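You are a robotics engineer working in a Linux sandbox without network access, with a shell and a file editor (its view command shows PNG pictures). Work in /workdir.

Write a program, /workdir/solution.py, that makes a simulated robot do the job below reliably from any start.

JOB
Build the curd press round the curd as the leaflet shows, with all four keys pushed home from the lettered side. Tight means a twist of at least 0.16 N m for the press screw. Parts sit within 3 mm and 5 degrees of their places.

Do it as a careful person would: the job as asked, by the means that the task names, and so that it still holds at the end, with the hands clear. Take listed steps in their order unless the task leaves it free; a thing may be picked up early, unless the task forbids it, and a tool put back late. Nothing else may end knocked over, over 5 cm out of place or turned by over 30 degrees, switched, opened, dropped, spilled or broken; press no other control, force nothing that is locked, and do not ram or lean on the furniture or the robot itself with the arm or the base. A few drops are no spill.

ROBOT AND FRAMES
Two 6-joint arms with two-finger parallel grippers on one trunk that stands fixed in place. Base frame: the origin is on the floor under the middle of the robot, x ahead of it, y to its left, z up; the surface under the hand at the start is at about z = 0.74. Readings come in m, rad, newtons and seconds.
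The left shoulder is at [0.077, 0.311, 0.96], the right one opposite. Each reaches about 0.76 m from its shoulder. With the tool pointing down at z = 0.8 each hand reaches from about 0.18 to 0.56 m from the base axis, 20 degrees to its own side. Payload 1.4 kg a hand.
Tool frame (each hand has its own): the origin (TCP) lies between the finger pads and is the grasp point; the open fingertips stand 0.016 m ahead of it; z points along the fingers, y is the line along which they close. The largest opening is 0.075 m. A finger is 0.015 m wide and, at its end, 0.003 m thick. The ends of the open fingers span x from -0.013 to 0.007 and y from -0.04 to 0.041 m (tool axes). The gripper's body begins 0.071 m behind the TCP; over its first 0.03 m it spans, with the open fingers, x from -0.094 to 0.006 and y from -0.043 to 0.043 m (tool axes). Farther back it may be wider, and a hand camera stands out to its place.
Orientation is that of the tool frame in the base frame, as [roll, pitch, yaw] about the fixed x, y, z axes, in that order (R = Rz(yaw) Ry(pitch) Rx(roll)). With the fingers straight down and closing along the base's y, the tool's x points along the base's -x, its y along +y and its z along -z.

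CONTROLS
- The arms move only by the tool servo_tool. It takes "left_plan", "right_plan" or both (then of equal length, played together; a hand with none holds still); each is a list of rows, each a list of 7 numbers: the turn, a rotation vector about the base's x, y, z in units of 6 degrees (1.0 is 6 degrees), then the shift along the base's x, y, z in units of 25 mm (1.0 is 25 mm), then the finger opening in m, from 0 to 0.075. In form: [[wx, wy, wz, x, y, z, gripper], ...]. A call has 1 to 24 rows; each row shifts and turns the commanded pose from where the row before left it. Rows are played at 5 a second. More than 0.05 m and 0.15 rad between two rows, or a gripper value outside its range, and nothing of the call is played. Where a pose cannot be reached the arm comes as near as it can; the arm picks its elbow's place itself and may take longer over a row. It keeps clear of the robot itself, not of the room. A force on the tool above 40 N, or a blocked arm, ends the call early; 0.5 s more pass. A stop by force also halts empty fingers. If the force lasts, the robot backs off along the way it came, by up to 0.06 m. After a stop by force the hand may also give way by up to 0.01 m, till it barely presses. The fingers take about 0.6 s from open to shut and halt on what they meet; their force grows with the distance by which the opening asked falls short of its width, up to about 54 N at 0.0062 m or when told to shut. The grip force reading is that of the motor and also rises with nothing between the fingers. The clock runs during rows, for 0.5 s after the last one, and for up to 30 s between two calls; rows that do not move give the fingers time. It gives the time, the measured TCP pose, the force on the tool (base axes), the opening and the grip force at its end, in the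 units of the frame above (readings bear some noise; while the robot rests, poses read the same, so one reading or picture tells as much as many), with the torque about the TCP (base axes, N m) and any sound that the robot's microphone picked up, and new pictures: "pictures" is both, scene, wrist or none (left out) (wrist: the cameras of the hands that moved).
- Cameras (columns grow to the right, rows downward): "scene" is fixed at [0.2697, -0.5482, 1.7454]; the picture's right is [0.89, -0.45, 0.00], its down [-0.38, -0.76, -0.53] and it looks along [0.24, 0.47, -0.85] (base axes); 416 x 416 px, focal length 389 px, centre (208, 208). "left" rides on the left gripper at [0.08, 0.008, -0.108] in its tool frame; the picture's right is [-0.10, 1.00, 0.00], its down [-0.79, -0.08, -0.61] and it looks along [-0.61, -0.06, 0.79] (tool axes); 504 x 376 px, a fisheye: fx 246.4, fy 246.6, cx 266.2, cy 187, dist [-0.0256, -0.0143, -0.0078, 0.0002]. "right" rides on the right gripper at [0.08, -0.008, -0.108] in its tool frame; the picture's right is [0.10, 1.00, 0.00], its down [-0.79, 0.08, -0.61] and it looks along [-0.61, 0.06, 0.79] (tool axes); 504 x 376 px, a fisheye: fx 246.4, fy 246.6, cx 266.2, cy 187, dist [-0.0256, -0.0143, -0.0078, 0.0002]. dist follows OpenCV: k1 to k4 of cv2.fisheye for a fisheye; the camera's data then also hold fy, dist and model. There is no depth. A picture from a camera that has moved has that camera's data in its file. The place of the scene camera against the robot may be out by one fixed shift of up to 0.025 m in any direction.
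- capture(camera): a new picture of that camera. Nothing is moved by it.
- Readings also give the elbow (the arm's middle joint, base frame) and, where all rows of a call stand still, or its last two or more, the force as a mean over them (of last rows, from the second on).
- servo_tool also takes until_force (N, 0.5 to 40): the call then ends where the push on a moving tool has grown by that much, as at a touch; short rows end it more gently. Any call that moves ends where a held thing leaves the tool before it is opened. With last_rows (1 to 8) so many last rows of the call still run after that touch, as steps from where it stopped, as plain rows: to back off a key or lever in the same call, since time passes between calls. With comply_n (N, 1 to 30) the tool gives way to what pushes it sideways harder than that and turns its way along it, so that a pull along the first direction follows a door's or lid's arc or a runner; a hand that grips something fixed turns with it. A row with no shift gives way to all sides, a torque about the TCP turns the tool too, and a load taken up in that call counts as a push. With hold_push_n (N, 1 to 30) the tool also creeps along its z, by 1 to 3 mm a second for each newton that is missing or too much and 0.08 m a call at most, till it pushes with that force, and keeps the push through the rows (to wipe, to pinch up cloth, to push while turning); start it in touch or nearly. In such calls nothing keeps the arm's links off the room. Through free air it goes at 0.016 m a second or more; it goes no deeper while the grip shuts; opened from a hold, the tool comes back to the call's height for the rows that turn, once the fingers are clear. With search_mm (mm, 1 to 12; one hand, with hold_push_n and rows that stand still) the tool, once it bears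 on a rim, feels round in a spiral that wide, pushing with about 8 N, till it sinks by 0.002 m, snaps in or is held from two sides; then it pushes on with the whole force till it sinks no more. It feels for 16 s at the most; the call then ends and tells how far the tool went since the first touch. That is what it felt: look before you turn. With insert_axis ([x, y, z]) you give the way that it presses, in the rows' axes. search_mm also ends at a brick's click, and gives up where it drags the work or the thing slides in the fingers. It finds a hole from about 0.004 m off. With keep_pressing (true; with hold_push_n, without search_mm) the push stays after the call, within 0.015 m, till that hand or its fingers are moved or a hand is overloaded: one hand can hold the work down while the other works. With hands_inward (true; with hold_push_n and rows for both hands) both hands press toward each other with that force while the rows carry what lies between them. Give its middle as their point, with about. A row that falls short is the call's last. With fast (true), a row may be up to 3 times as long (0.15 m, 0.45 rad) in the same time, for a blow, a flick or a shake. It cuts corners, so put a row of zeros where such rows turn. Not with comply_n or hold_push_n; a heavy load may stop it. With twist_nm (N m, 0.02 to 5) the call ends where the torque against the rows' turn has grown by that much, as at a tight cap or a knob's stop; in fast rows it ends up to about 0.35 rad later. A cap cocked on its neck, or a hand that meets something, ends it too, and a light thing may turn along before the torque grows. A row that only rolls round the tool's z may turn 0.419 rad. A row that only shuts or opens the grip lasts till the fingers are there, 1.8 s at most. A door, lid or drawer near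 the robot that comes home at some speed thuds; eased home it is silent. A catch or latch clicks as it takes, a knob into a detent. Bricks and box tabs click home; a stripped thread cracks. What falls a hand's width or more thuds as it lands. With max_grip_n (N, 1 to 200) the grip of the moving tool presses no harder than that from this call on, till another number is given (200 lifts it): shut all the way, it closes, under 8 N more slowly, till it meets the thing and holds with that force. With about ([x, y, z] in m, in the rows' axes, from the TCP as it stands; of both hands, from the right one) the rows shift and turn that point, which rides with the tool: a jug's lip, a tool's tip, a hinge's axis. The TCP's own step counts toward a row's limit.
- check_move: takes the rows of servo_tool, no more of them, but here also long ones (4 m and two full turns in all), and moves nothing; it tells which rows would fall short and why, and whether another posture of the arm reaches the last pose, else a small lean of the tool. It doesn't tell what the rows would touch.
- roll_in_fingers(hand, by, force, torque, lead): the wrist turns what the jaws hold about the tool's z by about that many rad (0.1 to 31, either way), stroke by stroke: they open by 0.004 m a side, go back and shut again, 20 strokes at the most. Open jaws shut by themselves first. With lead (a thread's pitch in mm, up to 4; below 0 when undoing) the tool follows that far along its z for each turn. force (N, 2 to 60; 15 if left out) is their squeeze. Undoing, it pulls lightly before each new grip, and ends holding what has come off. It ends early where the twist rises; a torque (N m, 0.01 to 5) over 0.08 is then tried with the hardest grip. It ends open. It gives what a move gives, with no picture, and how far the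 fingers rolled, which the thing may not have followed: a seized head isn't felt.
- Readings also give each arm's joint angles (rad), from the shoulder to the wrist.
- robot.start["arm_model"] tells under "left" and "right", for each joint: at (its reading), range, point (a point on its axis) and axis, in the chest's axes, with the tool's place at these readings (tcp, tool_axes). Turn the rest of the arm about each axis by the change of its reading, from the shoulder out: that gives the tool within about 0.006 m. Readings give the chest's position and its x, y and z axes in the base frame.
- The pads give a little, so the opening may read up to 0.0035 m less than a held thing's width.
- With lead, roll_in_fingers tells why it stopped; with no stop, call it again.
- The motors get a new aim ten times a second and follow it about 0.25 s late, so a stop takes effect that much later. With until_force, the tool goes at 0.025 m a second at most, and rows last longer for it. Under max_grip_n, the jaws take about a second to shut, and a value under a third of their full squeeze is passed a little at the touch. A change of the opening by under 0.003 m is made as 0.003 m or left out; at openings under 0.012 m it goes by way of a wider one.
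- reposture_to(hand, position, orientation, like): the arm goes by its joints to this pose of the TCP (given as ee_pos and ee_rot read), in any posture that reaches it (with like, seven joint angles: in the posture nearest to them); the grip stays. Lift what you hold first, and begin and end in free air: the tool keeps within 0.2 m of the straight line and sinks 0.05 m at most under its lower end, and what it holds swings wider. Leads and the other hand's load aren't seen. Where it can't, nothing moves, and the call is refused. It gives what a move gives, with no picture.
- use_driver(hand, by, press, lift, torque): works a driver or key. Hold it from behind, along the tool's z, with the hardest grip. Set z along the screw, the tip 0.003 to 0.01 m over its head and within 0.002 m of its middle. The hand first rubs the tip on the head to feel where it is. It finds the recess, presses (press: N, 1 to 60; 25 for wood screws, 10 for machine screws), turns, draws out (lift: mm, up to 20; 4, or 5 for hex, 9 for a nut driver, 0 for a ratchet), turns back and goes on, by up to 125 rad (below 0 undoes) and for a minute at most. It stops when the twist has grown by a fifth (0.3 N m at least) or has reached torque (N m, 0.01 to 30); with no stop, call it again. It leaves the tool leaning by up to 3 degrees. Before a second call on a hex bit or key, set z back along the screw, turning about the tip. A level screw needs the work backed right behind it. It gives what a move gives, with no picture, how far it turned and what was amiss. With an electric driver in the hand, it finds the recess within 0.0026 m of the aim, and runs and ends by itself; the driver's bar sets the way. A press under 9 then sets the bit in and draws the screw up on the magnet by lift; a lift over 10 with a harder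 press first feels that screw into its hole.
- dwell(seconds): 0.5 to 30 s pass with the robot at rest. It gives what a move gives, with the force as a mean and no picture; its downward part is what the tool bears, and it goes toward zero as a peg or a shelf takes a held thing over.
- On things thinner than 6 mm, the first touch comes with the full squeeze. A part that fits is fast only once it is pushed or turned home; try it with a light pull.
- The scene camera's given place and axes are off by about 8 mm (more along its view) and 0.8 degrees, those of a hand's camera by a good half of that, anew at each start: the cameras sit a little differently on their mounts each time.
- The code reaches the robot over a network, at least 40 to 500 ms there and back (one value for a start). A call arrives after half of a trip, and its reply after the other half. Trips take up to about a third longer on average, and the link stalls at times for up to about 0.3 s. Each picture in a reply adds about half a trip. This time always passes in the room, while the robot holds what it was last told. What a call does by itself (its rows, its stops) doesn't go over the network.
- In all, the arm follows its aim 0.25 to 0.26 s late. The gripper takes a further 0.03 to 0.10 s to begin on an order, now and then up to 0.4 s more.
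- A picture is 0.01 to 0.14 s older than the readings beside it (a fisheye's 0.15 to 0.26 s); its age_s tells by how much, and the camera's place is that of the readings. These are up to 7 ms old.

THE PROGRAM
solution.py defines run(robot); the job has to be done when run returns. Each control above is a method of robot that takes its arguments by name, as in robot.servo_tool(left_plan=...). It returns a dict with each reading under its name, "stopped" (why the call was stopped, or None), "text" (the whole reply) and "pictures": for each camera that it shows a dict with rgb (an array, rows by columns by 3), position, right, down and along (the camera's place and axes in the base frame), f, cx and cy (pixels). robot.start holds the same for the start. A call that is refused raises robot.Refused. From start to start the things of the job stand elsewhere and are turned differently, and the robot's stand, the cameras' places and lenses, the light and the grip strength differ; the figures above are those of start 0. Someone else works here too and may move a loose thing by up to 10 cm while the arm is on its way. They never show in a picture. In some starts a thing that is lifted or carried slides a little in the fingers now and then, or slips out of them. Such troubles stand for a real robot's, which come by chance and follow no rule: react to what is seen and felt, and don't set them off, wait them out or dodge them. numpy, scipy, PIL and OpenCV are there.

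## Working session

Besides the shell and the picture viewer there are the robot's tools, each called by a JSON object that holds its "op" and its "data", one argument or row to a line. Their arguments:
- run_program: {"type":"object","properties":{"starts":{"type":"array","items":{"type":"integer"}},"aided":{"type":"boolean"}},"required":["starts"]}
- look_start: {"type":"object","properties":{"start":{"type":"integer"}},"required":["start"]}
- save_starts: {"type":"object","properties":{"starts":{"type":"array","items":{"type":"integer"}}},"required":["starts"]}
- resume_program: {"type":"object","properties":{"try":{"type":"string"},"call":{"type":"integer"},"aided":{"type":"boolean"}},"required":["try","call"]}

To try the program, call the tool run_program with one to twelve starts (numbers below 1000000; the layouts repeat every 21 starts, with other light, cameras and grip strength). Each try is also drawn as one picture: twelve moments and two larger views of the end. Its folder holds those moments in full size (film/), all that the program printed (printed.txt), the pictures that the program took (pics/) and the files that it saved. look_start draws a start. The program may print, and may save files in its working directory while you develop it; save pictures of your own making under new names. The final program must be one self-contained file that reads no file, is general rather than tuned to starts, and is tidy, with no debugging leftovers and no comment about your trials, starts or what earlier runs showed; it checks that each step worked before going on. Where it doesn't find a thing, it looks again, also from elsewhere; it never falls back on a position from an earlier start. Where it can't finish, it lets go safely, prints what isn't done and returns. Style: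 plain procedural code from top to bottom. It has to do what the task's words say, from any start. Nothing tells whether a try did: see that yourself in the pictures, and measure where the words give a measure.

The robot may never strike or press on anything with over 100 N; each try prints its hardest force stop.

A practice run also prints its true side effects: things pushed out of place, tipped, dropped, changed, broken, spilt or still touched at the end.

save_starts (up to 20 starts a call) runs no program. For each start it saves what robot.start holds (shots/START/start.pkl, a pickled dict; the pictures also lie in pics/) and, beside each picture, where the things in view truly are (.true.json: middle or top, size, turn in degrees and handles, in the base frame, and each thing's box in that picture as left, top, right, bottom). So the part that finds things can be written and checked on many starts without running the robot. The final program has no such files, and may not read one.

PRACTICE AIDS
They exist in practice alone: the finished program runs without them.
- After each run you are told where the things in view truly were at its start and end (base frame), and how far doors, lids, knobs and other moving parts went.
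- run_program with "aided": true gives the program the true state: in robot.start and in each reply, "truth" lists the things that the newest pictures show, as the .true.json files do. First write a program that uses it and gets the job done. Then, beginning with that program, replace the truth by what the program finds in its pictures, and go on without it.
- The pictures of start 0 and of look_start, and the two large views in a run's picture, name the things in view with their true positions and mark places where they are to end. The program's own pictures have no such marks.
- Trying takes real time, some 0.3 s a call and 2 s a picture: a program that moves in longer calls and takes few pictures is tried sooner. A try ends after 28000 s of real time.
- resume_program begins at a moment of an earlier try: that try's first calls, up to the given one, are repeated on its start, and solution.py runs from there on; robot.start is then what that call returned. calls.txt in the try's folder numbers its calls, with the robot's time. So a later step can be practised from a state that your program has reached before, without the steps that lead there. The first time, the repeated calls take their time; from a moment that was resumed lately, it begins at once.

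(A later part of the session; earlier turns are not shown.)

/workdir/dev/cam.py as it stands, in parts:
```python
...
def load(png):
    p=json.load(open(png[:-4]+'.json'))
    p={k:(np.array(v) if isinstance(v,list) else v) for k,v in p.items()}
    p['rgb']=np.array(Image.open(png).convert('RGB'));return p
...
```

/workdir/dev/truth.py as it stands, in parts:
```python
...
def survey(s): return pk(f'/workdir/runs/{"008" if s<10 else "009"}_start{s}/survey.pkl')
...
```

```bash
cd /workdir; cat src/f_state.py src/g_find.py
```

```text
# ---------------------------------------------------------------- what is known: a tree of poses and their joint covariance

SKEW = 1.5 * DEG
WOBBLE = 0.35 * DEG


class Node(SimpleNamespace):
    """A pose in the tree; it equals only itself."""
    __eq__, __hash__ = object.__eq__, object.__hash__


def spread(turns, shifts, axes=np.eye(3)):
    """The covariance of a pose known within turns (degrees) and shifts (mm) along the axes."""
    R = np.kron(np.eye(2), axes[:3, :3])
    return R @ np.diag(np.r_[np.ones(3) * turns * DEG, np.ones(3) * shifts * MM] ** 2) @ R.T


def add_node(parent, local, covariance, **more):
    first = len(job.covariance)
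    job.covariance = np.pad(job.covariance, (0, len(covariance)))
    job.covariance[first:, first:] = covariance
    job.nodes.append(Node(parent=parent, local=local, slot=slice(first, len(job.covariance)), errors=None, **more))
    return job.nodes[-1]


def add_arm(name):
    """An arm hangs on a shoulder and carries a camera; each of its joints reads off by a fixed and a changing angle."""
    side = SIDE[name]
    shoulder = add_node(None, frame([0.06, 0.3 * side, 0.96], rx(0.3 * DEG * side) @ ry(-0.7 * DEG)), spread(0.5, 3))
    arm = add_node(shoulder, None, np.diag(np.repeat([SKEW, WOBBLE], 6) ** 2), name=name, side=side, held=None, view=None)
    arm.errors = np.zeros(12)
    arm.camera = add_node(arm, nominal_mount(side), spread(0.5, 4.5))
    return arm


def attach(thing, parent, local, covariance):
    """Forget all that was known of where a thing is, and put it anew on a parent (None: the room)."""
    job.covariance[thing.slot] = job.covariance[:, thing.slot] = 0
    job.covariance[thing.slot, thing.slot] = covariance
    thing.parent, thing.local = parent, local


def loosen(thing, covariance):
    job.covariance[thing.slot, thing.slot] += covariance


def true_joints(arm, q):
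    return q + arm.errors[:6] + arm.errors[6:]


def pose_of(node):
    if node is None:
        return np.eye(4)
    return pose_of(node.parent) @ (node.local if node.errors is None else chain(node.side, true_joints(node, node.q))[2])


def lever(offset):
    """What a nudge of a rigid body amounts to at a point that lies off its origin."""
    M = np.eye(6)
    M[3:, :3] = np.cross(np.eye(3), offset).T
    return M


def joint_jacobian(side, q):
    axes, points, T = chain(side, q)
    return np.swapaxes(np.concatenate([axes, np.cross(axes, T[..., None, :3, 3] - points)], -1), -1, -2)


def sensitivity(node, point):
    """How each unknown nudges a node, taken at a point that rides with it."""
    J = np.zeros((6, len(job.covariance)))
    while node is not None:
        own = lever(point - pose_of(node)[:3, 3]) @ np.kron(np.eye(2), pose_of(node.parent)[:3, :3])
        J[:, node.slot] = own if node.errors is None else np.tile(own @ joint_jacobian(node.side, true_joints(node, node.q)), 2)
        node = node.parent
    return J


def relation(node, other, point=None):
    """The sensitivity and the covariance of a node's pose relative to another."""
    point = pose_of(node)[:3, 3] if point is None else point
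    H = sensitivity(node, point) - sensitivity(other, point)
    return H, H @ job.covariance @ H.T


def learn(H, before, off, after):
    """Take in that a relation, known within before, has turned out to be off by off, within after."""
    gain = job.covariance @ H.T @ np.linalg.inv(before)
    job.covariance -= gain @ (before - after) @ gain.T
    job.covariance = (job.covariance + job.covariance.T) / 2
    change = gain @ off
    for node in job.nodes:
        if node.errors is not None:
            node.errors = node.errors + change[node.slot]
        elif node.local is not None:
            node.local = nudged(node.local, change[node.slot])


def age_wobble(arm):
    """What was learnt of the changing part of an arm's errors fades as its posture changes."""
    keep = np.exp(-0.5 * (norm(arm.q - arm.q_seen) / 0.8) ** 2 - 0.003 * (norm(arm.q - arm.q_seen) > 0.002))
    rows = np.arange(arm.slot.start + 6, arm.slot.stop)
    arm.errors[6:] *= keep
    job.covariance[rows] *= keep
    job.covariance[:, rows] *= keep
    job.covariance[rows, rows] += (1 - keep ** 2) * WOBBLE ** 2
    arm.q_seen = arm.q


def take_readings(reply):
    for arm in job.arms:
        read = frame(reply[arm.name + "_ee_pos"], Rotation.from_euler("xyz", reply[arm.name + "_ee_rot"]).as_matrix())
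        arm.q = joints_for(arm.side, shifted(read, -np.array([0.06, 0.3 * arm.side, 0.96])))
        if np.isnan(arm.q).any():
            arm.q = np.delete(reply[arm.name + "_joint angles"], 2)
        arm.width = reply[arm.name + "_gripper_width"]
        arm.force = np.array(reply[arm.name + "_contact_force"])
        arm.torque = np.array(reply[arm.name + "_ft_torque"])


# ---------------------------------------------------------------- seeing things

def take_view(arm, picture):
    age_wobble(arm)
    arm.view = make_view(picture)
    arm.view.camera = arm.camera
    mask_gripper(arm.view, arm)


def find_camera(arm, picture):
    """Learn how the camera sits on the gripper from the outline of the fingers."""
    lines = [pair for line in finger_outlines(arm) for pair in zip(line, line[1:])]
    fingers = SimpleNamespace(parent=arm, local=np.eye(4), errors=None, slot=arm.camera.slot, form=shape([block(1, 1, -200, -199)], lines=lines))
    view = make_view(picture)
    view.pose = pose_of(arm.camera)
    H = -sensitivity(arm.camera, pose_of(arm)[:3, 3]) + sensitivity(arm, pose_of(arm)[:3, 3])
    before = H @ job.covariance @ H.T + spread(0.4, [0.3, 0.3, 0.6], pose_of(arm))
    found = locate(view, fingers.form, pose_of(arm), np.linalg.inv(before), reach=24)
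    learn(H, before, gap(pose_of(arm), found.pose), np.linalg.inv(found.info))
    return found


def in_the_way(thing, view):
    """The other things, with their poses, that may hide a part of this one."""
    points = carry(pose_of(thing), thing.form.points[::max(1, len(thing.form.points) // 80)])
    others = [(other.form, pose_of(other)) for other in job.things if other.local is not None and other is not thing]
    return [(form, T) for form, T in others
            if hidden_by(np.array([[form.low, form.high]]), carry(inv(T), view.pose[:3, 3]), carry(inv(T), points), 8 * MM).any()]


def expectation(view, thing):
    """The relation of a thing to a camera, with what no picture can tell added to its covariance."""
    view.pose = pose_of(view.camera)
    H, covariance = relation(thing, view.camera)
    sight = pose_of(thing)[:3, 3] - view.pose[:3, 3]
    covariance += spread(0.15, 0.1 + 0.7 * norm(sight))
    covariance[3:, 3:] += np.outer(sight, sight) * 0.003 ** 2
    return H, covariance


def sighting(view, thing):
    """Fit a thing in a picture, near where it is believed to be."""
    H, before = expectation(view, thing)
    T = pose_of(thing)
    middle = carry(T, (thing.form.low + thing.form.high) / 2)
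    sight = middle - view.pose[:3, 3]
    across = (np.eye(3) - np.outer(unit(sight), unit(sight))) @ lever(middle - T[:3, 3])[3:]
    doubt = np.sqrt(np.linalg.eigvalsh(across @ before @ across.T)[-1]) / norm(sight) * view.focal[0]
    others = in_the_way(thing, view)
    if doubt > 2:
        found = locate(view, thing.form, T, np.linalg.inv(before), others, min(30, 3 + 2 * doubt))
    else:
        found = fit(view, thing.form, T, np.linalg.inv(before), others, (3, 2, 1.5, 1.0, 0.7))
    found.lesson = H, before, gap(T, found.pose), np.linalg.inv(found.info)
    return found


# ---------------------------------------------------------------- finding things

# Each colour in log(red / green), log(green / blue) and log brightness: its mean, its scatter, and how the first two go with the third.
COLOURS = {
    "pale": ((0.15, 0.32, 5.11), (0.045, 0.07, 0.28), (-0.22, -0.35)),
    "oak": ((0.32, 0.56, 4.69), (0.065, 0.11, 0.45), (-0.26, -0.24)),
    "walnut": ((0.45, 0.45, 4.13), (0.11, 0.12, 0.5), (-0.14, -0.09)),
    "white": ((0.05, 0.12, 5.25), (0.04, 0.05, 0.26), (-0.1, -0.26)),
    "red": ((0.82, 0.29, 4.31), (0.16, 0.11, 0.4), (-0.22, -0.18)),
    "blue": ((-0.2, -0.16, 4.62), (0.14, 0.11, 0.4), (-0.06, 0.05)),
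    "brass": ((0.3, 1.1, 4.52), (0.09, 0.22, 0.4), (-0.29, -0.42)),
    "black": ((0.09, 0.13, 3.9), (0.07, 0.09, 0.45), (0.0, -0.05)),
    "green": ((-0.21, 0.18, 5.02), (0.07, 0.06, 0.4), (0.15, -0.15))}
PASSES_FOR = {"pale": {"oak": 0.4, "white": 0.8}, "oak": {"pale": 0.5, "walnut": 0.4}, "walnut": {"oak": 0.25, "red": 0.2}, "white": {"pale": 0.1}}


def likeness(rgb, colour):
    """How much pixels look like a colour, from 0 to 1."""
    logs = np.log(np.asarray(rgb, np.float32) + 12)
    a, b, bright = logs[..., 0] - logs[..., 1], logs[..., 1] - logs[..., 2], logs.mean(-1)
    odds = {}
    for name, (mean, scatter, slope) in COLOURS.items():
        c = bright - mean[2]
        square = ((a - mean[0] - slope[0] * c) / scatter[0]) ** 2 + ((b - mean[1] - slope[1] * c) / scatter[1]) ** 2 + (c / scatter[2]) ** 2
        odds[name] = (1 + square / 12) ** -7.5 / float(np.prod(scatter)) ** 0.5
    return sum(odds[name] * share for name, share in {colour: 1.0, **PASSES_FOR.get(colour, {})}.items()) / sum(odds.values())


def colour_match(view, thing, T):
    """How well the colour of a thing shows on its visible faces."""
    skin = thing.form.skin[::max(1, len(thing.form.skin) // 400)]
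    skin = skin[skin[:, 2] > 46 * MM] if thing.form is SCREW else skin
    for form, place in [(thing.form, T)] + in_the_way(thing, view):
        skin = skin[~hidden_by(form.boxes, carry(inv(place), view.pose[:3, 3]), carry(inv(place) @ T, skin), 0)]
    uv = pixels(view, carry(inv(view.pose) @ T, skin))
    uv = uv[is_clear(view, uv)]
    return float(likeness(sample(view.rgb, uv), thing.kind.colour).mean()) if len(uv) else 0.0


def corners_of(boxes):
    return np.array([list(itertools.product(*box.T)) for box in boxes])


def middle_of(form):
    return (form.low + form.high) / 2


def silhouette(form, R):
    """Points round the outline of a shape seen from above, from its middle, and the outline's outward directions."""
    area = np.zeros((1000, 1000), np.uint8)
    for corners in (corners_of(form.boxes) - middle_of(form)) @ R.T:
        cv2.fillConvexPoly(area, cv2.convexHull(np.round(corners[:, :2] * 2000 + 500).astype(np.int32)), 1)
    ring = max(cv2.findContours(area, cv2.RETR_EXTERNAL, cv2.CHAIN_APPROX_NONE)[0], key=len)[:, 0]
    along = np.roll(ring, -3, 0) - np.roll(ring, 3, 0)
    some = np.linspace(0, len(ring), 36, endpoint=False).astype(int) + len(ring) // 72
    return (ring[some] - 500) / 2000, np.arctan2(along[some, 0], -along[some, 1])


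def guesses(view, kind, R, level, period, region, count):
    """The places within region where a top view of the picture looks most like a kind of part lying as R."""
    size = norm(kind.form.high - kind.form.low)
    cell = float(np.clip(size / 60, 1.5 * MM, 5 * MM))
    rim = int(size / 2 / cell) + 4
    xs, ys = (np.arange(a - rim * cell, b + rim * cell, cell) for a, b in zip(*region))
    plane = np.stack(np.broadcast_arrays(xs[None], ys[:, None], (TABLE + TRAY) / 2 + level * MM), -1)
    uv = pixels(view, carry(inv(view.pose), plane))
    clear = cv2.erode(is_clear(view, uv).astype(np.uint8), np.ones((3, 3))) > 0
    rgb = sample(cv2.GaussianBlur(view.rgb, (0, 0), max(0.5, 0.3 * cell / MM)), uv).astype(np.float32)
    channels = cv2.transform(rgb, MIX)
    channels /= cv2.GaussianBlur(channels[..., 0], (0, 0), 2.0)[..., None] + 40
    du, dv = (cv2.Scharr(channels, -1, *order, scale=1 / 32) for order in ((1, 0), (0, 1)))
    cosine, sine = (du * du - dv * dv).sum(-1), (2 * du * dv).sum(-1)
    strength = np.hypot(cosine, sine) + EDGE_FLOOR ** 2
    edges = [np.where(clear, cv2.blur(np.maximum(cosine * float(np.cos(2 * a)) + sine * float(np.sin(2 * a)), 0) ** 3 / strength ** 3, (3, 3)), 0.3)
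             for a in np.arange(12) * np.pi / 12]
    colour = np.where(clear, likeness(rgb, kind.colour), 0.4)
    points, outward = silhouette(kind.form, R)
    yaws = np.arange(0, period, np.clip(4 * cell / size / DEG, 3, 10)) * DEG
    merit = np.zeros((len(yaws), (len(ys) - 2 * rim) // 2, (len(xs) - 2 * rim) // 2), np.float32)

    def at(image, offset):
        j, i = rim + np.round(offset).astype(int)
        return image[i::2, j::2][:merit.shape[1], :merit.shape[2]]

    for total, yaw in zip(merit, yaws):
        for point, a in zip(points @ rz(yaw)[:2, :2].T / cell, outward + yaw):
            step = 2 * np.array([np.cos(a), np.sin(a)])
            total += at(edges[round(a / np.pi * 12) % 12], point) + 0.8 * at(colour, point - step) - 0.4 * at(colour, point + step)
    found = []
    for _ in range(count):
        k, i, j = np.unravel_index(merit.argmax(), merit.shape)
        point = plane[rim + 2 * i, rim + 2 * j]
        sight = point - view.pose[:3, 3]
        point = point + sight / sight[2] * (ground(point[None])[0] - (TABLE + TRAY) / 2) * (size < 0.28)
        found.append((merit[k, i, j] / len(points), frame(point, rz(yaws[k]) @ R) @ frame(-middle_of(kind.form))))
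        merit[np.abs(wrap(yaws - yaws[k], period * DEG)) < 20 * DEG, max(0, i - 2):i + 3, max(0, j - 2):j + 3] = 0
    return found


def ground(points):
    """The height of the table or tray under points."""
    height = np.full(len(points), TABLE)
    for tray in job.trays:
        if tray.local is not None:
            height[(np.abs(carry(inv(tray.local), points))[:, :2] <= tray.form.high[:2]).all(1)] = TRAY
    return height


def settled(thing, T):
    """The pose in which a thing comes to rest from T, and how closely that is known."""
    form = thing.form
    if thing in job.trays or form is BASE:
        return frame([*T[:2, 3], TABLE + 45 * MM if form is BASE else TRAY], rz(yaw_of(T))), (0.2, 0.5)
    body = np.vstack([form.points, form.skin])
    centre = -8 * MM * Y if "key" in thing.name else 44 * MM * Z if form is SCREW else middle_of(form)
    for _ in range(3):
        points = carry(T, body)
        need = ground(points) - points[:, 2]
        arms = (points - carry(T, centre))[need > need.max() - 20 * MM]
        need = need[need > need.max() - 20 * MM]
        some = slice(None, None, max(1, len(need) // 250))
        tilt_x, tilt_y, rise = linprog([0, 0, 1], -np.column_stack([arms[:, 1], -arms[:, 0], np.ones(len(arms))])[some], -need[some],
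                                       bounds=[(-0.12, 0.12)] * 2 + [(None, None)]).x
        T = shifted(pivot(carry(T, centre), [tilt_x, tilt_y, 0]) @ T, rise * Z)
        if np.hypot(tilt_x, tilt_y) < 0.01:
            break
    heights = ground(np.vstack([carry(T, body) + 3 * MM * way for way in (X, -X, Y, -Y)]))
    return T, (5, 2.5) if np.ptp(heights) > 0 or form is SCREW else (1.5, 0.7) if "key" in thing.name else (0.4, 0.5)


def lay(thing, T, yaw_doubt=4, place_doubt=5):
    """Believe that a thing lies at rest about at T."""
    T, (tilt_doubt, height_doubt) = settled(thing, T)
    M = lever(T[:3, 3] - carry(T, middle_of(thing.form)))
    attach(thing, None, T, M @ spread([tilt_doubt, tilt_doubt, yaw_doubt], [place_doubt, place_doubt, height_doubt]) @ M.T)


def overlaps(thing, T):
    """Whether a thing at T would share its room with another part."""
    points = carry(T, thing.form.skin[::max(1, len(thing.form.skin) // 200)])
    return any(inside(carry(inv(pose_of(other)), points), other.form.boxes).mean() > 0.12
               for other in job.things if other.local is not None and other is not thing and other not in job.trays)


def evidence(view, thing, found):
    """How well a fit bears out that the thing is there, from 0 to 1, and how much that counts."""
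    whole = SimpleNamespace(**{**vars(view), "clear": np.ones_like(view.clear)})
    points, tangents, weights = outline(whole, thing.form, found.pose)
    if found.length < 25:
        return 0.0, 0.0
    share = found.length / max(found.length, weights @ drawn(view, found.pose, points, tangents)[2])
    sharpness = min(1.0, 0.3 / norm(found.pose[:3, 3] - view.pose[:3, 3]))
    return found.score * min(1.0, 0.4 + colour_match(view, thing, found.pose)) - 0.003 * found.strain, (share * sharpness) ** 2


def find(thing, views, region, rests=None, count=6):
    """Search the views for a thing within region; if it is there, learn its pose."""
    options = []
    for view in views:
        view.pose = pose_of(view.camera)
        for rest in rests or thing.kind.rests:
            options += [(merit, T, view) for merit, T in guesses(view, thing.kind, *rest, region, count)]
    best, tried = (0.0, None), []
    for _, T, view in sorted(options, key=lambda o: -o[0]):
        if len(tried) >= 2 * count or any(norm(gap(T, U)[3:]) < 4 * MM and norm(gap(T, U)[:3]) < 6 * DEG for U in tried):
            continue
        lay(thing, T)
        if overlaps(thing, thing.local):
            continue
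        tried.append(T)
        found = sighting(view, thing)
        marks = [evidence(view, thing, found)]
        if marks[0][0] < max(0.3, best[0] - 0.1):
            continue
        lay(thing, found.pose, 1.5, 1.5)
        marks += [evidence(other, thing, sighting(other, thing)) for other in views if other is not view]
        score, weight = np.array(marks).T
        mark = (score @ weight + 0.03) / (weight.sum() + 0.15)
        if mark > best[0] and not overlaps(thing, thing.local):
            best = mark, thing.local
    thing.local, thing.mark = None, best[0]
    if best[0] < 0.4:
        return False
    lay(thing, best[1])
    for view in views:
        observe(view, thing)
    return True


def observe(view, thing):
    """Learn from a picture where a thing is, if it shows about where it is believed to be."""
    found = sighting(view, thing)
    if found.score < 0.45 or found.length < 30 or found.strain > 40:
        return False
    learn(*found.lesson)
    return True


def keep_view(arm):
    """The arm's newest picture, with its camera's pose as an unknown of its own, so that it stays of use."""
    view, here = arm.view, pose_of(arm.camera)
    view.camera = add_node(None, here, np.zeros((6, 6)))
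    copy = np.eye(len(job.covariance))
    copy[view.camera.slot] = sensitivity(arm.camera, here[:3, 3])
    job.covariance = copy @ job.covariance @ copy.T
    return view


def add_thing(name):
    job.things.append(add_node(None, None, np.zeros((6, 6)), name=name, kind=KINDS[name], form=KINDS[name].form))
    return job.things[-1]
```

```bash
cd /workdir; cat dev/t.py dev/truth.py dev/det.py dev/exp2.py; ls runs start0 start0/pics shots 2>/dev/null | head -100
```

```text
import os;os.environ["OPENBLAS_NUM_THREADS"]="1"
import glob,pickle,json,sys,os,time
from PIL import Image
for _f in sorted(glob.glob('/workdir/src/*.py')): exec(compile(open(_f).read(),_f,'exec'))
np.set_printoptions(precision=3,suppress=True,linewidth=200)
def pk(f): return pickle.load(open(f,'rb'))
def overlay(view,items,s=2,crop=None,others=True):
    im=cv2.resize(view.rgb,None,fx=s,fy=s,interpolation=cv2.INTER_CUBIC)
    cols=[(0,255,255),(255,0,255),(255,255,0),(0,255,0),(255,0,0),(80,80,255)]
    for k,(form,T) in enumerate(items):
        p,t,w=outline(view,form,T,[it for j,it in enumerate(items) if j!=k] if others else ())
        for u,v in (pixels(view,carry(inv(view.pose)@T,p))+.5)*s:
            if 0<=int(v)<im.shape[0] and 0<=int(u)<im.shape[1]:
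                im[int(v):int(v)+(2 if s>3 else 1),int(u):int(u)+(2 if s>3 else 1)]=cols[k%6]
    if crop is not None: im=im[max(0,int(crop[1]*s)):int(crop[3]*s),max(0,int(crop[0]*s)):int(crop[2]*s)]
    return im
def around(view,form,T,pad=12):
    c=np.array(list(itertools.product(*zip(form.low,form.high))))
    uv=pixels(view,carry(inv(view.pose)@T,np.vstack([c,form.points])));return [*(uv.min(0)-pad),*(uv.max(0)+pad)]
def grid(ims,cols,out='/workdir/tmp/a.png',cell=None):
    if cell: ims=[cv2.resize(i,None,fx=min(cell[0]/i.shape[1],cell[1]/i.shape[0])*.999,fy=min(cell[0]/i.shape[1],cell[1]/i.shape[0])*.999,interpolation=cv2.INTER_AREA) for i in ims]
    w=max(i.shape[1] for i in ims);h=max(i.shape[0] for i in ims)
    S_=np.zeros((h*((len(ims)+cols-1)//cols),w*cols,3),np.uint8)
    for k,i in enumerate(ims): S_[k//cols*h:k//cols*h+i.shape[0],k%cols*w:k%cols*w+i.shape[1]]=i
    Image.fromarray(S_).save(out)
def face(view,T,o,a,b,w,h,s=.2):
    U,V=np.meshgrid(np.arange(int(w/s))+.5,np.arange(int(h/s))+.5)
    P=(np.array(o)+U[...,None]*s*np.array(a)+V[...,None]*s*np.array(b))*MM
    return cv2.remap(view.rgb,pixels(view,carry(inv(view.pose)@T,P)).astype(np.float32),None,cv2.INTER_CUBIC)
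def read_pose(r,h): return frame(r[h+'_ee_pos'],Rotation.from_euler('xyz',r[h+'_ee_rot']).as_matrix())
def measure(make,par,sig,obs,blurs=(1.5,1.2,1,.8,.7,.7),K=None):
    """obs: list of [view,T,others]; refines par (dict) and poses"""
    names=list(sig);par={k:x+.0137*(i+1) for i,(k,x) in enumerate(par.items())};p0=dict(par);K=firmness(3,10) if K is None else K
    for blur in blurs:
        F=make(**par);D=[]
        for n in names:
            G=make(**{**par,n:par[n]+.004})
            if G.points.shape!=F.points.shape: G=make(**{**par,n:par[n]-.004});D.append(-(G.points-F.points)/.004)
            else: D.append((G.points-F.points)/.004)
        from scipy.spatial import cKDTree
        tree=cKDTree(F.points)
        H=np.diag([sig[n]**-2. for n in names]);g=-H@np.array([par[n]-p0[n] for n in names]);back=[]
        for o in obs:
            v,T,oth=o
            P,Tn,W=outline(v,F,T,oth);dd,I=tree.query(P);uv,nn,l=drawn(v,T,P,Tn)
            off,m=edge_peaks(v,uv,nn,int(np.ceil(2.5*blur)));sh=m*np.exp(-off**2/2/blur**2);sh/=sh.sum(1,keepdims=True)+.15
            w=W*np.minimum(l,4)/8/.25
            J=jacobian(v,T,P,nn);A=np.column_stack([(J[:,3:]*(d[I]@T[:3,:3].T)).sum(1) for d in D])
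            ws=w*sh.sum(1);wr=w*(sh*off).sum(1)
            Hjj=K+J.T@(J*ws[:,None]);Hja=J.T@(A*ws[:,None]);gj=J.T@wr
            S1=np.linalg.solve(Hjj,Hja);s2=np.linalg.solve(Hjj,gj)
            H=H+A.T@(A*ws[:,None])-Hja.T@S1;g=g+A.T@wr-Hja.T@s2;back.append((S1,s2))
        d=np.linalg.solve(H,g)
        for n,x in zip(names,d): par[n]+=x
        for o,(S1,s2) in zip(obs,back): o[1]=nudged(o[1],s2-S1@d)
    sd=np.sqrt(np.diag(np.linalg.inv(H)))
    print({n:(round(float(par[n]),2),round(float(x),2)) for n,x in zip(names,sd)})
    return par
if os.path.exists('/workdir/tmp/a.png'): os.remove('/workdir/tmp/a.png')
exec(open('/workdir/dev/t.py').read())
FORMS={'press base':BASE,'drain plate':PLATE,'curd block':CURD,'grooved board':SIDE_BOARD,'end board':END_BOARD,'press follower':FOLLOWER,'thrust pad':PAD,'press upright':UPRIGHT,'long key':LONG_KEY,'short key':SHORT_KEY,'press beam':BEAM,'press screw':SCREW}
def survey(s): return pk(f'/workdir/runs/{"008" if s<10 else "009"}_start{s}/survey.pkl')
def truth_list(S):
    out={}
    for r in S:
        for t in r.get('truth') or []: out[(t['name'],tuple(np.round(t['centre'],2)))]=t
    return list(out.values())
def truth_poses(S):
    L=truth_list(S);out=[]
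    ky=[t['yaw'] for t in L if t['name']=='long key'][0]+90
    for t in L:
        n=t['name'];F=FORMS[n];a=t['yaw']*DEG;R=rz(a);mid=(F.low+F.high)/2
        if n=='press base': mid=np.array([0,0,-.0225])
        if n=='end board': R=rz(a+np.pi/2)
        if n in('long key','short key'): R=rz(a)
        if n=='press upright': R=rz(ky*DEG)@rx(np.pi/2)@rz(np.pi/2)
        if n=='thrust pad' and t['tilt']>45: R=rz(a)@rx(np.pi/2)
        if n=='press screw' and t['tilt']>45: continue
        out.append((n,frame(np.array(t['centre'])-R@mid,R),t['tilt']))
    d={n:T for n,T,_ in out}
    g=min([T for n,T,_ in out if n=='grooved board'],key=lambda T:T[0,3]);k=max([T for n,T,_ in out if n=='long key'],key=lambda T:T[1,3])
    Rl=g[:3,:3]@rz(np.pi/2);Rr=rz(ky*DEG);kc=carry(k,[0,.033,0])
    out.append(('left',frame(np.r_[(g[:3,3]-Rl@[.056,.064,0])[:2],.75],Rl),0));out.append(('right',frame(np.r_[(kc-Rr@[-.072,.114,0])[:2],.75],Rr),0))
    return out
FORMS.update(TRAYS)
def fresh(first):
    job.covariance=np.zeros((0,0));job.nodes=[];job.things=[];job.arms=[add_arm(h) for h in HANDS];take_readings(first)
    for a in job.arms: a.q_seen=a.q
exec(open('/workdir/dev/truth.py').read())
NAME={'press base':'base','drain plate':'plate','curd block':'curd','grooved board':'side board','end board':'end board','press follower':'follower','thrust pad':'pad','press upright':'upright','long key':'long key','short key':'short key','press beam':'beam','press screw':'screw','left':'left tray','right':'right tray'}
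def detect_all(s,log=True):
    S=survey(s);fresh(S[0]);t0=time.time()
    job.trays=[add_thing(h+' tray') for h in HANDS];V={h:[] for h in HANDS}
    base=add_thing('base')
    for a,ks in zip(job.arms,((3,1,5),(6,1,2))):
        for k in ks:
            take_readings(S[k])
            if k==ks[0]: find_camera(a,S[k]['pictures'][a.name])
            take_view(a,S[k]['pictures'][a.name]);V[a.name].append(keep_view(a))
    find(base,[V['left'][0],V['right'][0]],((.33,-.2),(.66,.2)),count=3)
    for a,tray in zip(job.arms,job.trays):
        observe(V[a.name][1],base)
        y=sorted([.15*a.side,.5*a.side]);find(tray,V[a.name][1:2],((.3,y[0]),(.62,y[1])),count=3)
        for v in V[a.name][::2]:
            if tray.local is not None: observe(v,tray)
    for h,names in (('left',['curd','plate','side board','side board','end board','end board','follower','pad']),('right',['beam','long key','long key','short key','short key','upright','upright','holder','screw'])):
        y=sorted([.03*SIDE[h],.6*SIDE[h]])
        for n in names: find(add_thing(n),V[h],((.24,y[0]),(.7,y[1])))
    TP=truth_poses(S);msg=[]
    for t in job.things:
        c=[carry(T,middle_of(t.form)) for n,T,_ in TP if NAME[n]==t.name]
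        e=min(norm(np.array(c)-carry(t.local,middle_of(t.form))))/MM if c and t.local is not None else -1
        msg.append(f"{t.name[:2]} {t.mark*100:.0f}"+('X' if t.local is None else '' if 0<=e<12 else '?' if e<0 else f'!{e:.0f}'))
    print(s,round(time.time()-t0),'|'.join(msg),flush=True)
    for h in HANDS:
        for v in V[h]: v.pose=pose_of(v.camera)
    return V
if __name__=='__main__':
    for s in map(int,sys.argv[1:]):
        V=detect_all(s)
        pickle.dump([(t.name,t.local) for t in job.things],open(f'tmp/layout{s}.pkl','wb'))
        grid([overlay(v,[(t.form,t.local) for t in job.things if t.local is not None],2)[:560] for h in HANDS for v in V[h]],2,out=f'tmp/det{s}.png')

import os,pickle
def run(robot):
    last=robot.start;out=[dict(last)]
    sh={h:frame([.06,.3*SIDE[h],.96]) for h in HANDS}
    def rd(r,h): return frame(r[h+'_ee_pos'],Rotation.from_euler('xyz',r[h+'_ee_rot']).as_matrix())
    P=[(.36,.33,.99,0,5,0),(.50,.35,.98,5,25,0),(.60,.44,.94,15,42,-85),(.56,.14,.95,-20,38,80),(.44,.10,.98,-30,20,0),(.30,.16,.97,-30,0,-30)]
    order={'left':[0,5,4,3,1,2,1],'right':[0,1,2,1,3,4,5]}
    order={'left':[0,5,4,3,1,2,0],'right':[0,1,2,0,3,4,5]}
    for k in range(7):
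        D={}
        for h in HANDS:
            s=SIDE[h];x,y,z,yaw,lean,roll=P[order[h][k]]
            q1=joints_for(s,inv(sh[h])@frame([x,y*s,z],aim(yaw*s,lean,roll*s)));q0=joints_for(s,inv(sh[h])@rd(last,h))
            assert leeway(q1)>0,(h,k,q1)
            D[h]=(q0,q1)
        n=4
        while True:
            u=np.linspace(0,1,n+1);u=.5*u+.5*(1-np.cos(np.pi*u))/2
            R={}
            for h,(a,b) in D.items():
                T=chain(SIDE[h],a+u[:,None]*(b-a))[2];R[h]=gap(T[:-1],T[1:])
            if all(norm(r[:,:3]).max()<.148 and norm(r[:,3:]).max()<.045 for r in R.values()): break
            n+=1
        R={h:[[float(x) for x in np.r_[r[:3]/6/DEG,r[3:]/.025,.075]] for r in np.vstack([v,np.zeros((1,6))])] for h,v in R.items()}
        for i in range(0,n+1,24):
            last=robot.servo_tool(left_plan=R['left'][i:i+24],right_plan=R['right'][i:i+24],**({'pictures':'wrist'} if i+24>n else {}))
            if last['stopped']: print(k,last['stopped'])
        out.append(last)
    pickle.dump(out,open('survey.pkl','wb'))
runs:
002_start1
003_start0
004_start0
005_start0
006_start1
006_start10
006_start13
006_start3
006_start5
006_start6
007_start0
007_start1
007_start2
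007_start3
008_start0
008_start1
008_start2
008_start3
008_start4
008_start5
008_start6
008_start7
008_start8
008_start9
009_start10
009_start11
009_start12
009_start13
009_start14
009_start15
009_start16
009_start17
009_start18
009_start19

shots:
0
1
10
11
12
13
14
15
16
17
18
19
2
3
4
5
6
7
8
9

start0:
pics

start0/pics:
000_left.json
000_left.png
000_right.json
000_right.png
000_scene.json
000_scene.png
```

View /workdir/start0/pics/000_scene.png

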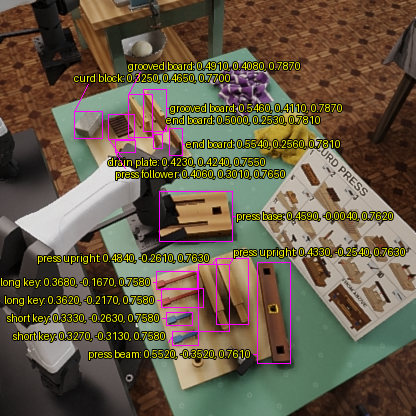

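```bash
cd /workdir; ls tmp | head -50; ls runs/008_start0 runs/004_start0 runs/004_start0/pics | head -80; cat runs/008_start0/calls.txt | head -20; python3 - <<'E'
import pickle
S=pickle.load(open('runs/008_start0/survey.pkl','rb'))
for t in S[0]['truth']: print(t)
print(S[1]['text'])
E
```

```text
a.png
b.png
c.png
colours.pkl
det0.png
det1.png
det2.png
det3.png
det4.png
det5.png
det6.png
det7.png
layout0.pkl
layout1.pkl
layout2.pkl
layout3.pkl
layout4.pkl
layout5.pkl
layout6.pkl
layout7.pkl
obs_beam.pkl
obs_curd.pkl
obs_eb.pkl
obs_fol.pkl
obs_gb.pkl
obs_key.pkl
obs_pad.pkl
obs_plate.pkl
obs_skey.pkl
obs_upr.pkl
prof
runs/004_start0:
calls.txt
film
film.png
pics
printed.txt
snap001_right.pkl
snap002_right.pkl
snap003_right.pkl
snap004_right.pkl
snap005_right.pkl
snap006_right.pkl
snap007_right.pkl
snap008_right.pkl
snap009_right.pkl
snap010_right.pkl
snap011_right.pkl
snap012_right.pkl
snap013_right.pkl
snap014_right.pkl
snap015_left.pkl
snap016_left.pkl
snap017_left.pkl
snap018_left.pkl
snap019_left.pkl
snap020_left.pkl
snap021_left.pkl
snap022_left.pkl
snap023_left.pkl
snap024_left.pkl
snap025_scene.pkl
solution.py

runs/004_start0/pics:
000_left.json
000_left.png
000_right.json
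000_right.png
000_scene.json
000_scene.png
002_right.json
002_right.png
004_right.json
004_right.png
007_right.json
007_right.png
009_right.json
009_right.png
011_right.json
011_right.png
014_right.json
014_right.png
016_right.json
016_right.png
019_right.json
019_right.png
021_right.json
021_right.png
023_right.json
023_right.png
026_right.json
026_right.png
028_right.json
028_right.png
031_right.json
031_right.png
033_right.json
033_right.png
037_left.json
037_left.png
039_left.json
039_left.png
042_left.json
042_left.png
044_left.json
044_left.png
046_left.json
046_left.png
049_left.json
049_left.png
1 2.1 s servo_tool
2 5.7 s servo_tool
3 9.6 s servo_tool
4 13.8 s servo_tool
5 17.4 s servo_tool
6 21.6 s servo_tool
7 25.6 s servo_tool
{'name': 'press base', 'centre': [0.459, -0.004, 0.762], 'size': [0.27, 0.13, 0.045], 'yaw': -20.0, 'tilt': 0, 'foot_top_z': [0.74, 0.785]}
{'name': 'drain plate', 'centre': [0.423, 0.424, 0.755], 'size': [0.088, 0.057, 0.011], 'yaw': -87.0, 'tilt': 0, 'foot_top_z': [0.75, 0.761]}
{'name': 'curd block', 'centre': [0.325, 0.465, 0.77], 'size': [0.084, 0.054, 0.04], 'yaw': 42.0, 'tilt': 0, 'foot_top_z': [0.75, 0.79]}
{'name': 'grooved board', 'centre': [0.546, 0.411, 0.787], 'size': [0.14, 0.014, 0.074], 'yaw': -87.0, 'tilt': 0, 'foot_top_z': [0.75, 0.824]}
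{'name': 'end board', 'centre': [0.554, 0.256, 0.781], 'size': [0.07, 0.01, 0.062], 'yaw': -87.0, 'tilt': 0, 'foot_top_z': [0.75, 0.812]}
{'name': 'press upright', 'centre': [0.484, -0.261, 0.763], 'size': [0.026, 0.026, 0.178], 'yaw': 99.0, 'tilt': 90, 'foot_top_z': [0.75, 0.776]}
{'name': 'grooved board', 'centre': [0.491, 0.408, 0.787], 'size': [0.14, 0.014, 0.074], 'yaw': -87.0, 'tilt': 0, 'foot_top_z': [0.75, 0.824]}
{'name': 'end board', 'centre': [0.5, 0.253, 0.781], 'size': [0.07, 0.01, 0.062], 'yaw': -87.0, 'tilt': 0, 'foot_top_z': [0.75, 0.812]}
{'name': 'press upright', 'centre': [0.433, -0.254, 0.763], 'size': [0.026, 0.026, 0.178], 'yaw': 99.0, 'tilt': 90, 'foot_top_z': [0.75, 0.776]}
{'name': 'long key', 'centre': [0.368, -0.167, 0.758], 'size': [0.016, 0.016, 0.11], 'yaw': -97.0, 'tilt': 90, 'foot_top_z': [0.75, 0.766]}
{'name': 'long key', 'centre': [0.362, -0.217, 0.758], 'size': [0.016, 0.016, 0.11], 'yaw': -97.0, 'tilt': 90, 'foot_top_z': [0.75, 0.766]}
{'name': 'short key', 'centre': [0.333, -0.263, 0.758], 'size': [0.016, 0.016, 0.064], 'yaw': -97.0, 'tilt': 90, 'foot_top_z': [0.75, 0.766]}
{'name': 'short key', 'centre': [0.327, -0.313, 0.758], 'size': [0.016, 0.016, 0.064], 'yaw': -97.0, 'tilt': 90, 'foot_top_z': [0.75, 0.766]}
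{'name': 'press follower', 'centre': [0.406, 0.301, 0.765], 'size': [0.088, 0.059, 0.031], 'yaw': -87.0, 'tilt': 0, 'foot_top_z': [0.75, 0.781]}
{'name': 'thrust pad', 'centre': [0.352, 0.25, 0.759], 'size': [0.018, 0.018, 0.019], 'yaw': -32.0, 'tilt': 0, 'foot_top_z': [0.75, 0.769]}
{'name': 'press beam', 'centre': [0.552, -0.352, 0.761], 'size': [0.25, 0.04, 0.022], 'yaw': 68.0, 'tilt': 0, 'foot_top_z': [0.75, 0.772]}
time: 2.1
left_ee_pos: [0.3575, 0.3307, 0.9912]
left_ee_rot: [3.136, 0.08, -3.138]
left_contact_force: [-1.5, 0.8, -0.5]
left_ft_torque: [0.07, 0.03, -0.02]
left_gripper_width: 0.0751
left_gripper_force: 0.0
left_joint angles: [-0.091, 0.197, 0.0, 1.553, 1.311, 1.569, -0.087]
left_elbow: [0.131, 0.3061, 1.219]
right_ee_pos: [0.3575, -0.331, 0.988]
right_ee_rot: [-3.138, 0.077, 3.136]
right_contact_force: [0.6, -0.2, -1.9]
right_ft_torque: [-0.02, 0.03, -0.01]
right_gripper_width: 0.0751
right_gripper_force: 0.0
right_joint angles: [-0.093, 0.201, 0.0, 1.562, 1.304, 1.569, -0.087]
right_elbow: [0.132, -0.307, 1.2189]
left joints allow a turn about the tool's z of: [2.094, -2.269]
right joints allow a turn about the tool's z of: [2.269, -2.094]
chest position: [0.0001, -0.0, 0.9601]
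chest axes: [[1.0, -0.0001, 0.0], [0.0001, 1.0, 0.0], [0.0, 0.0, 1.0]]
```

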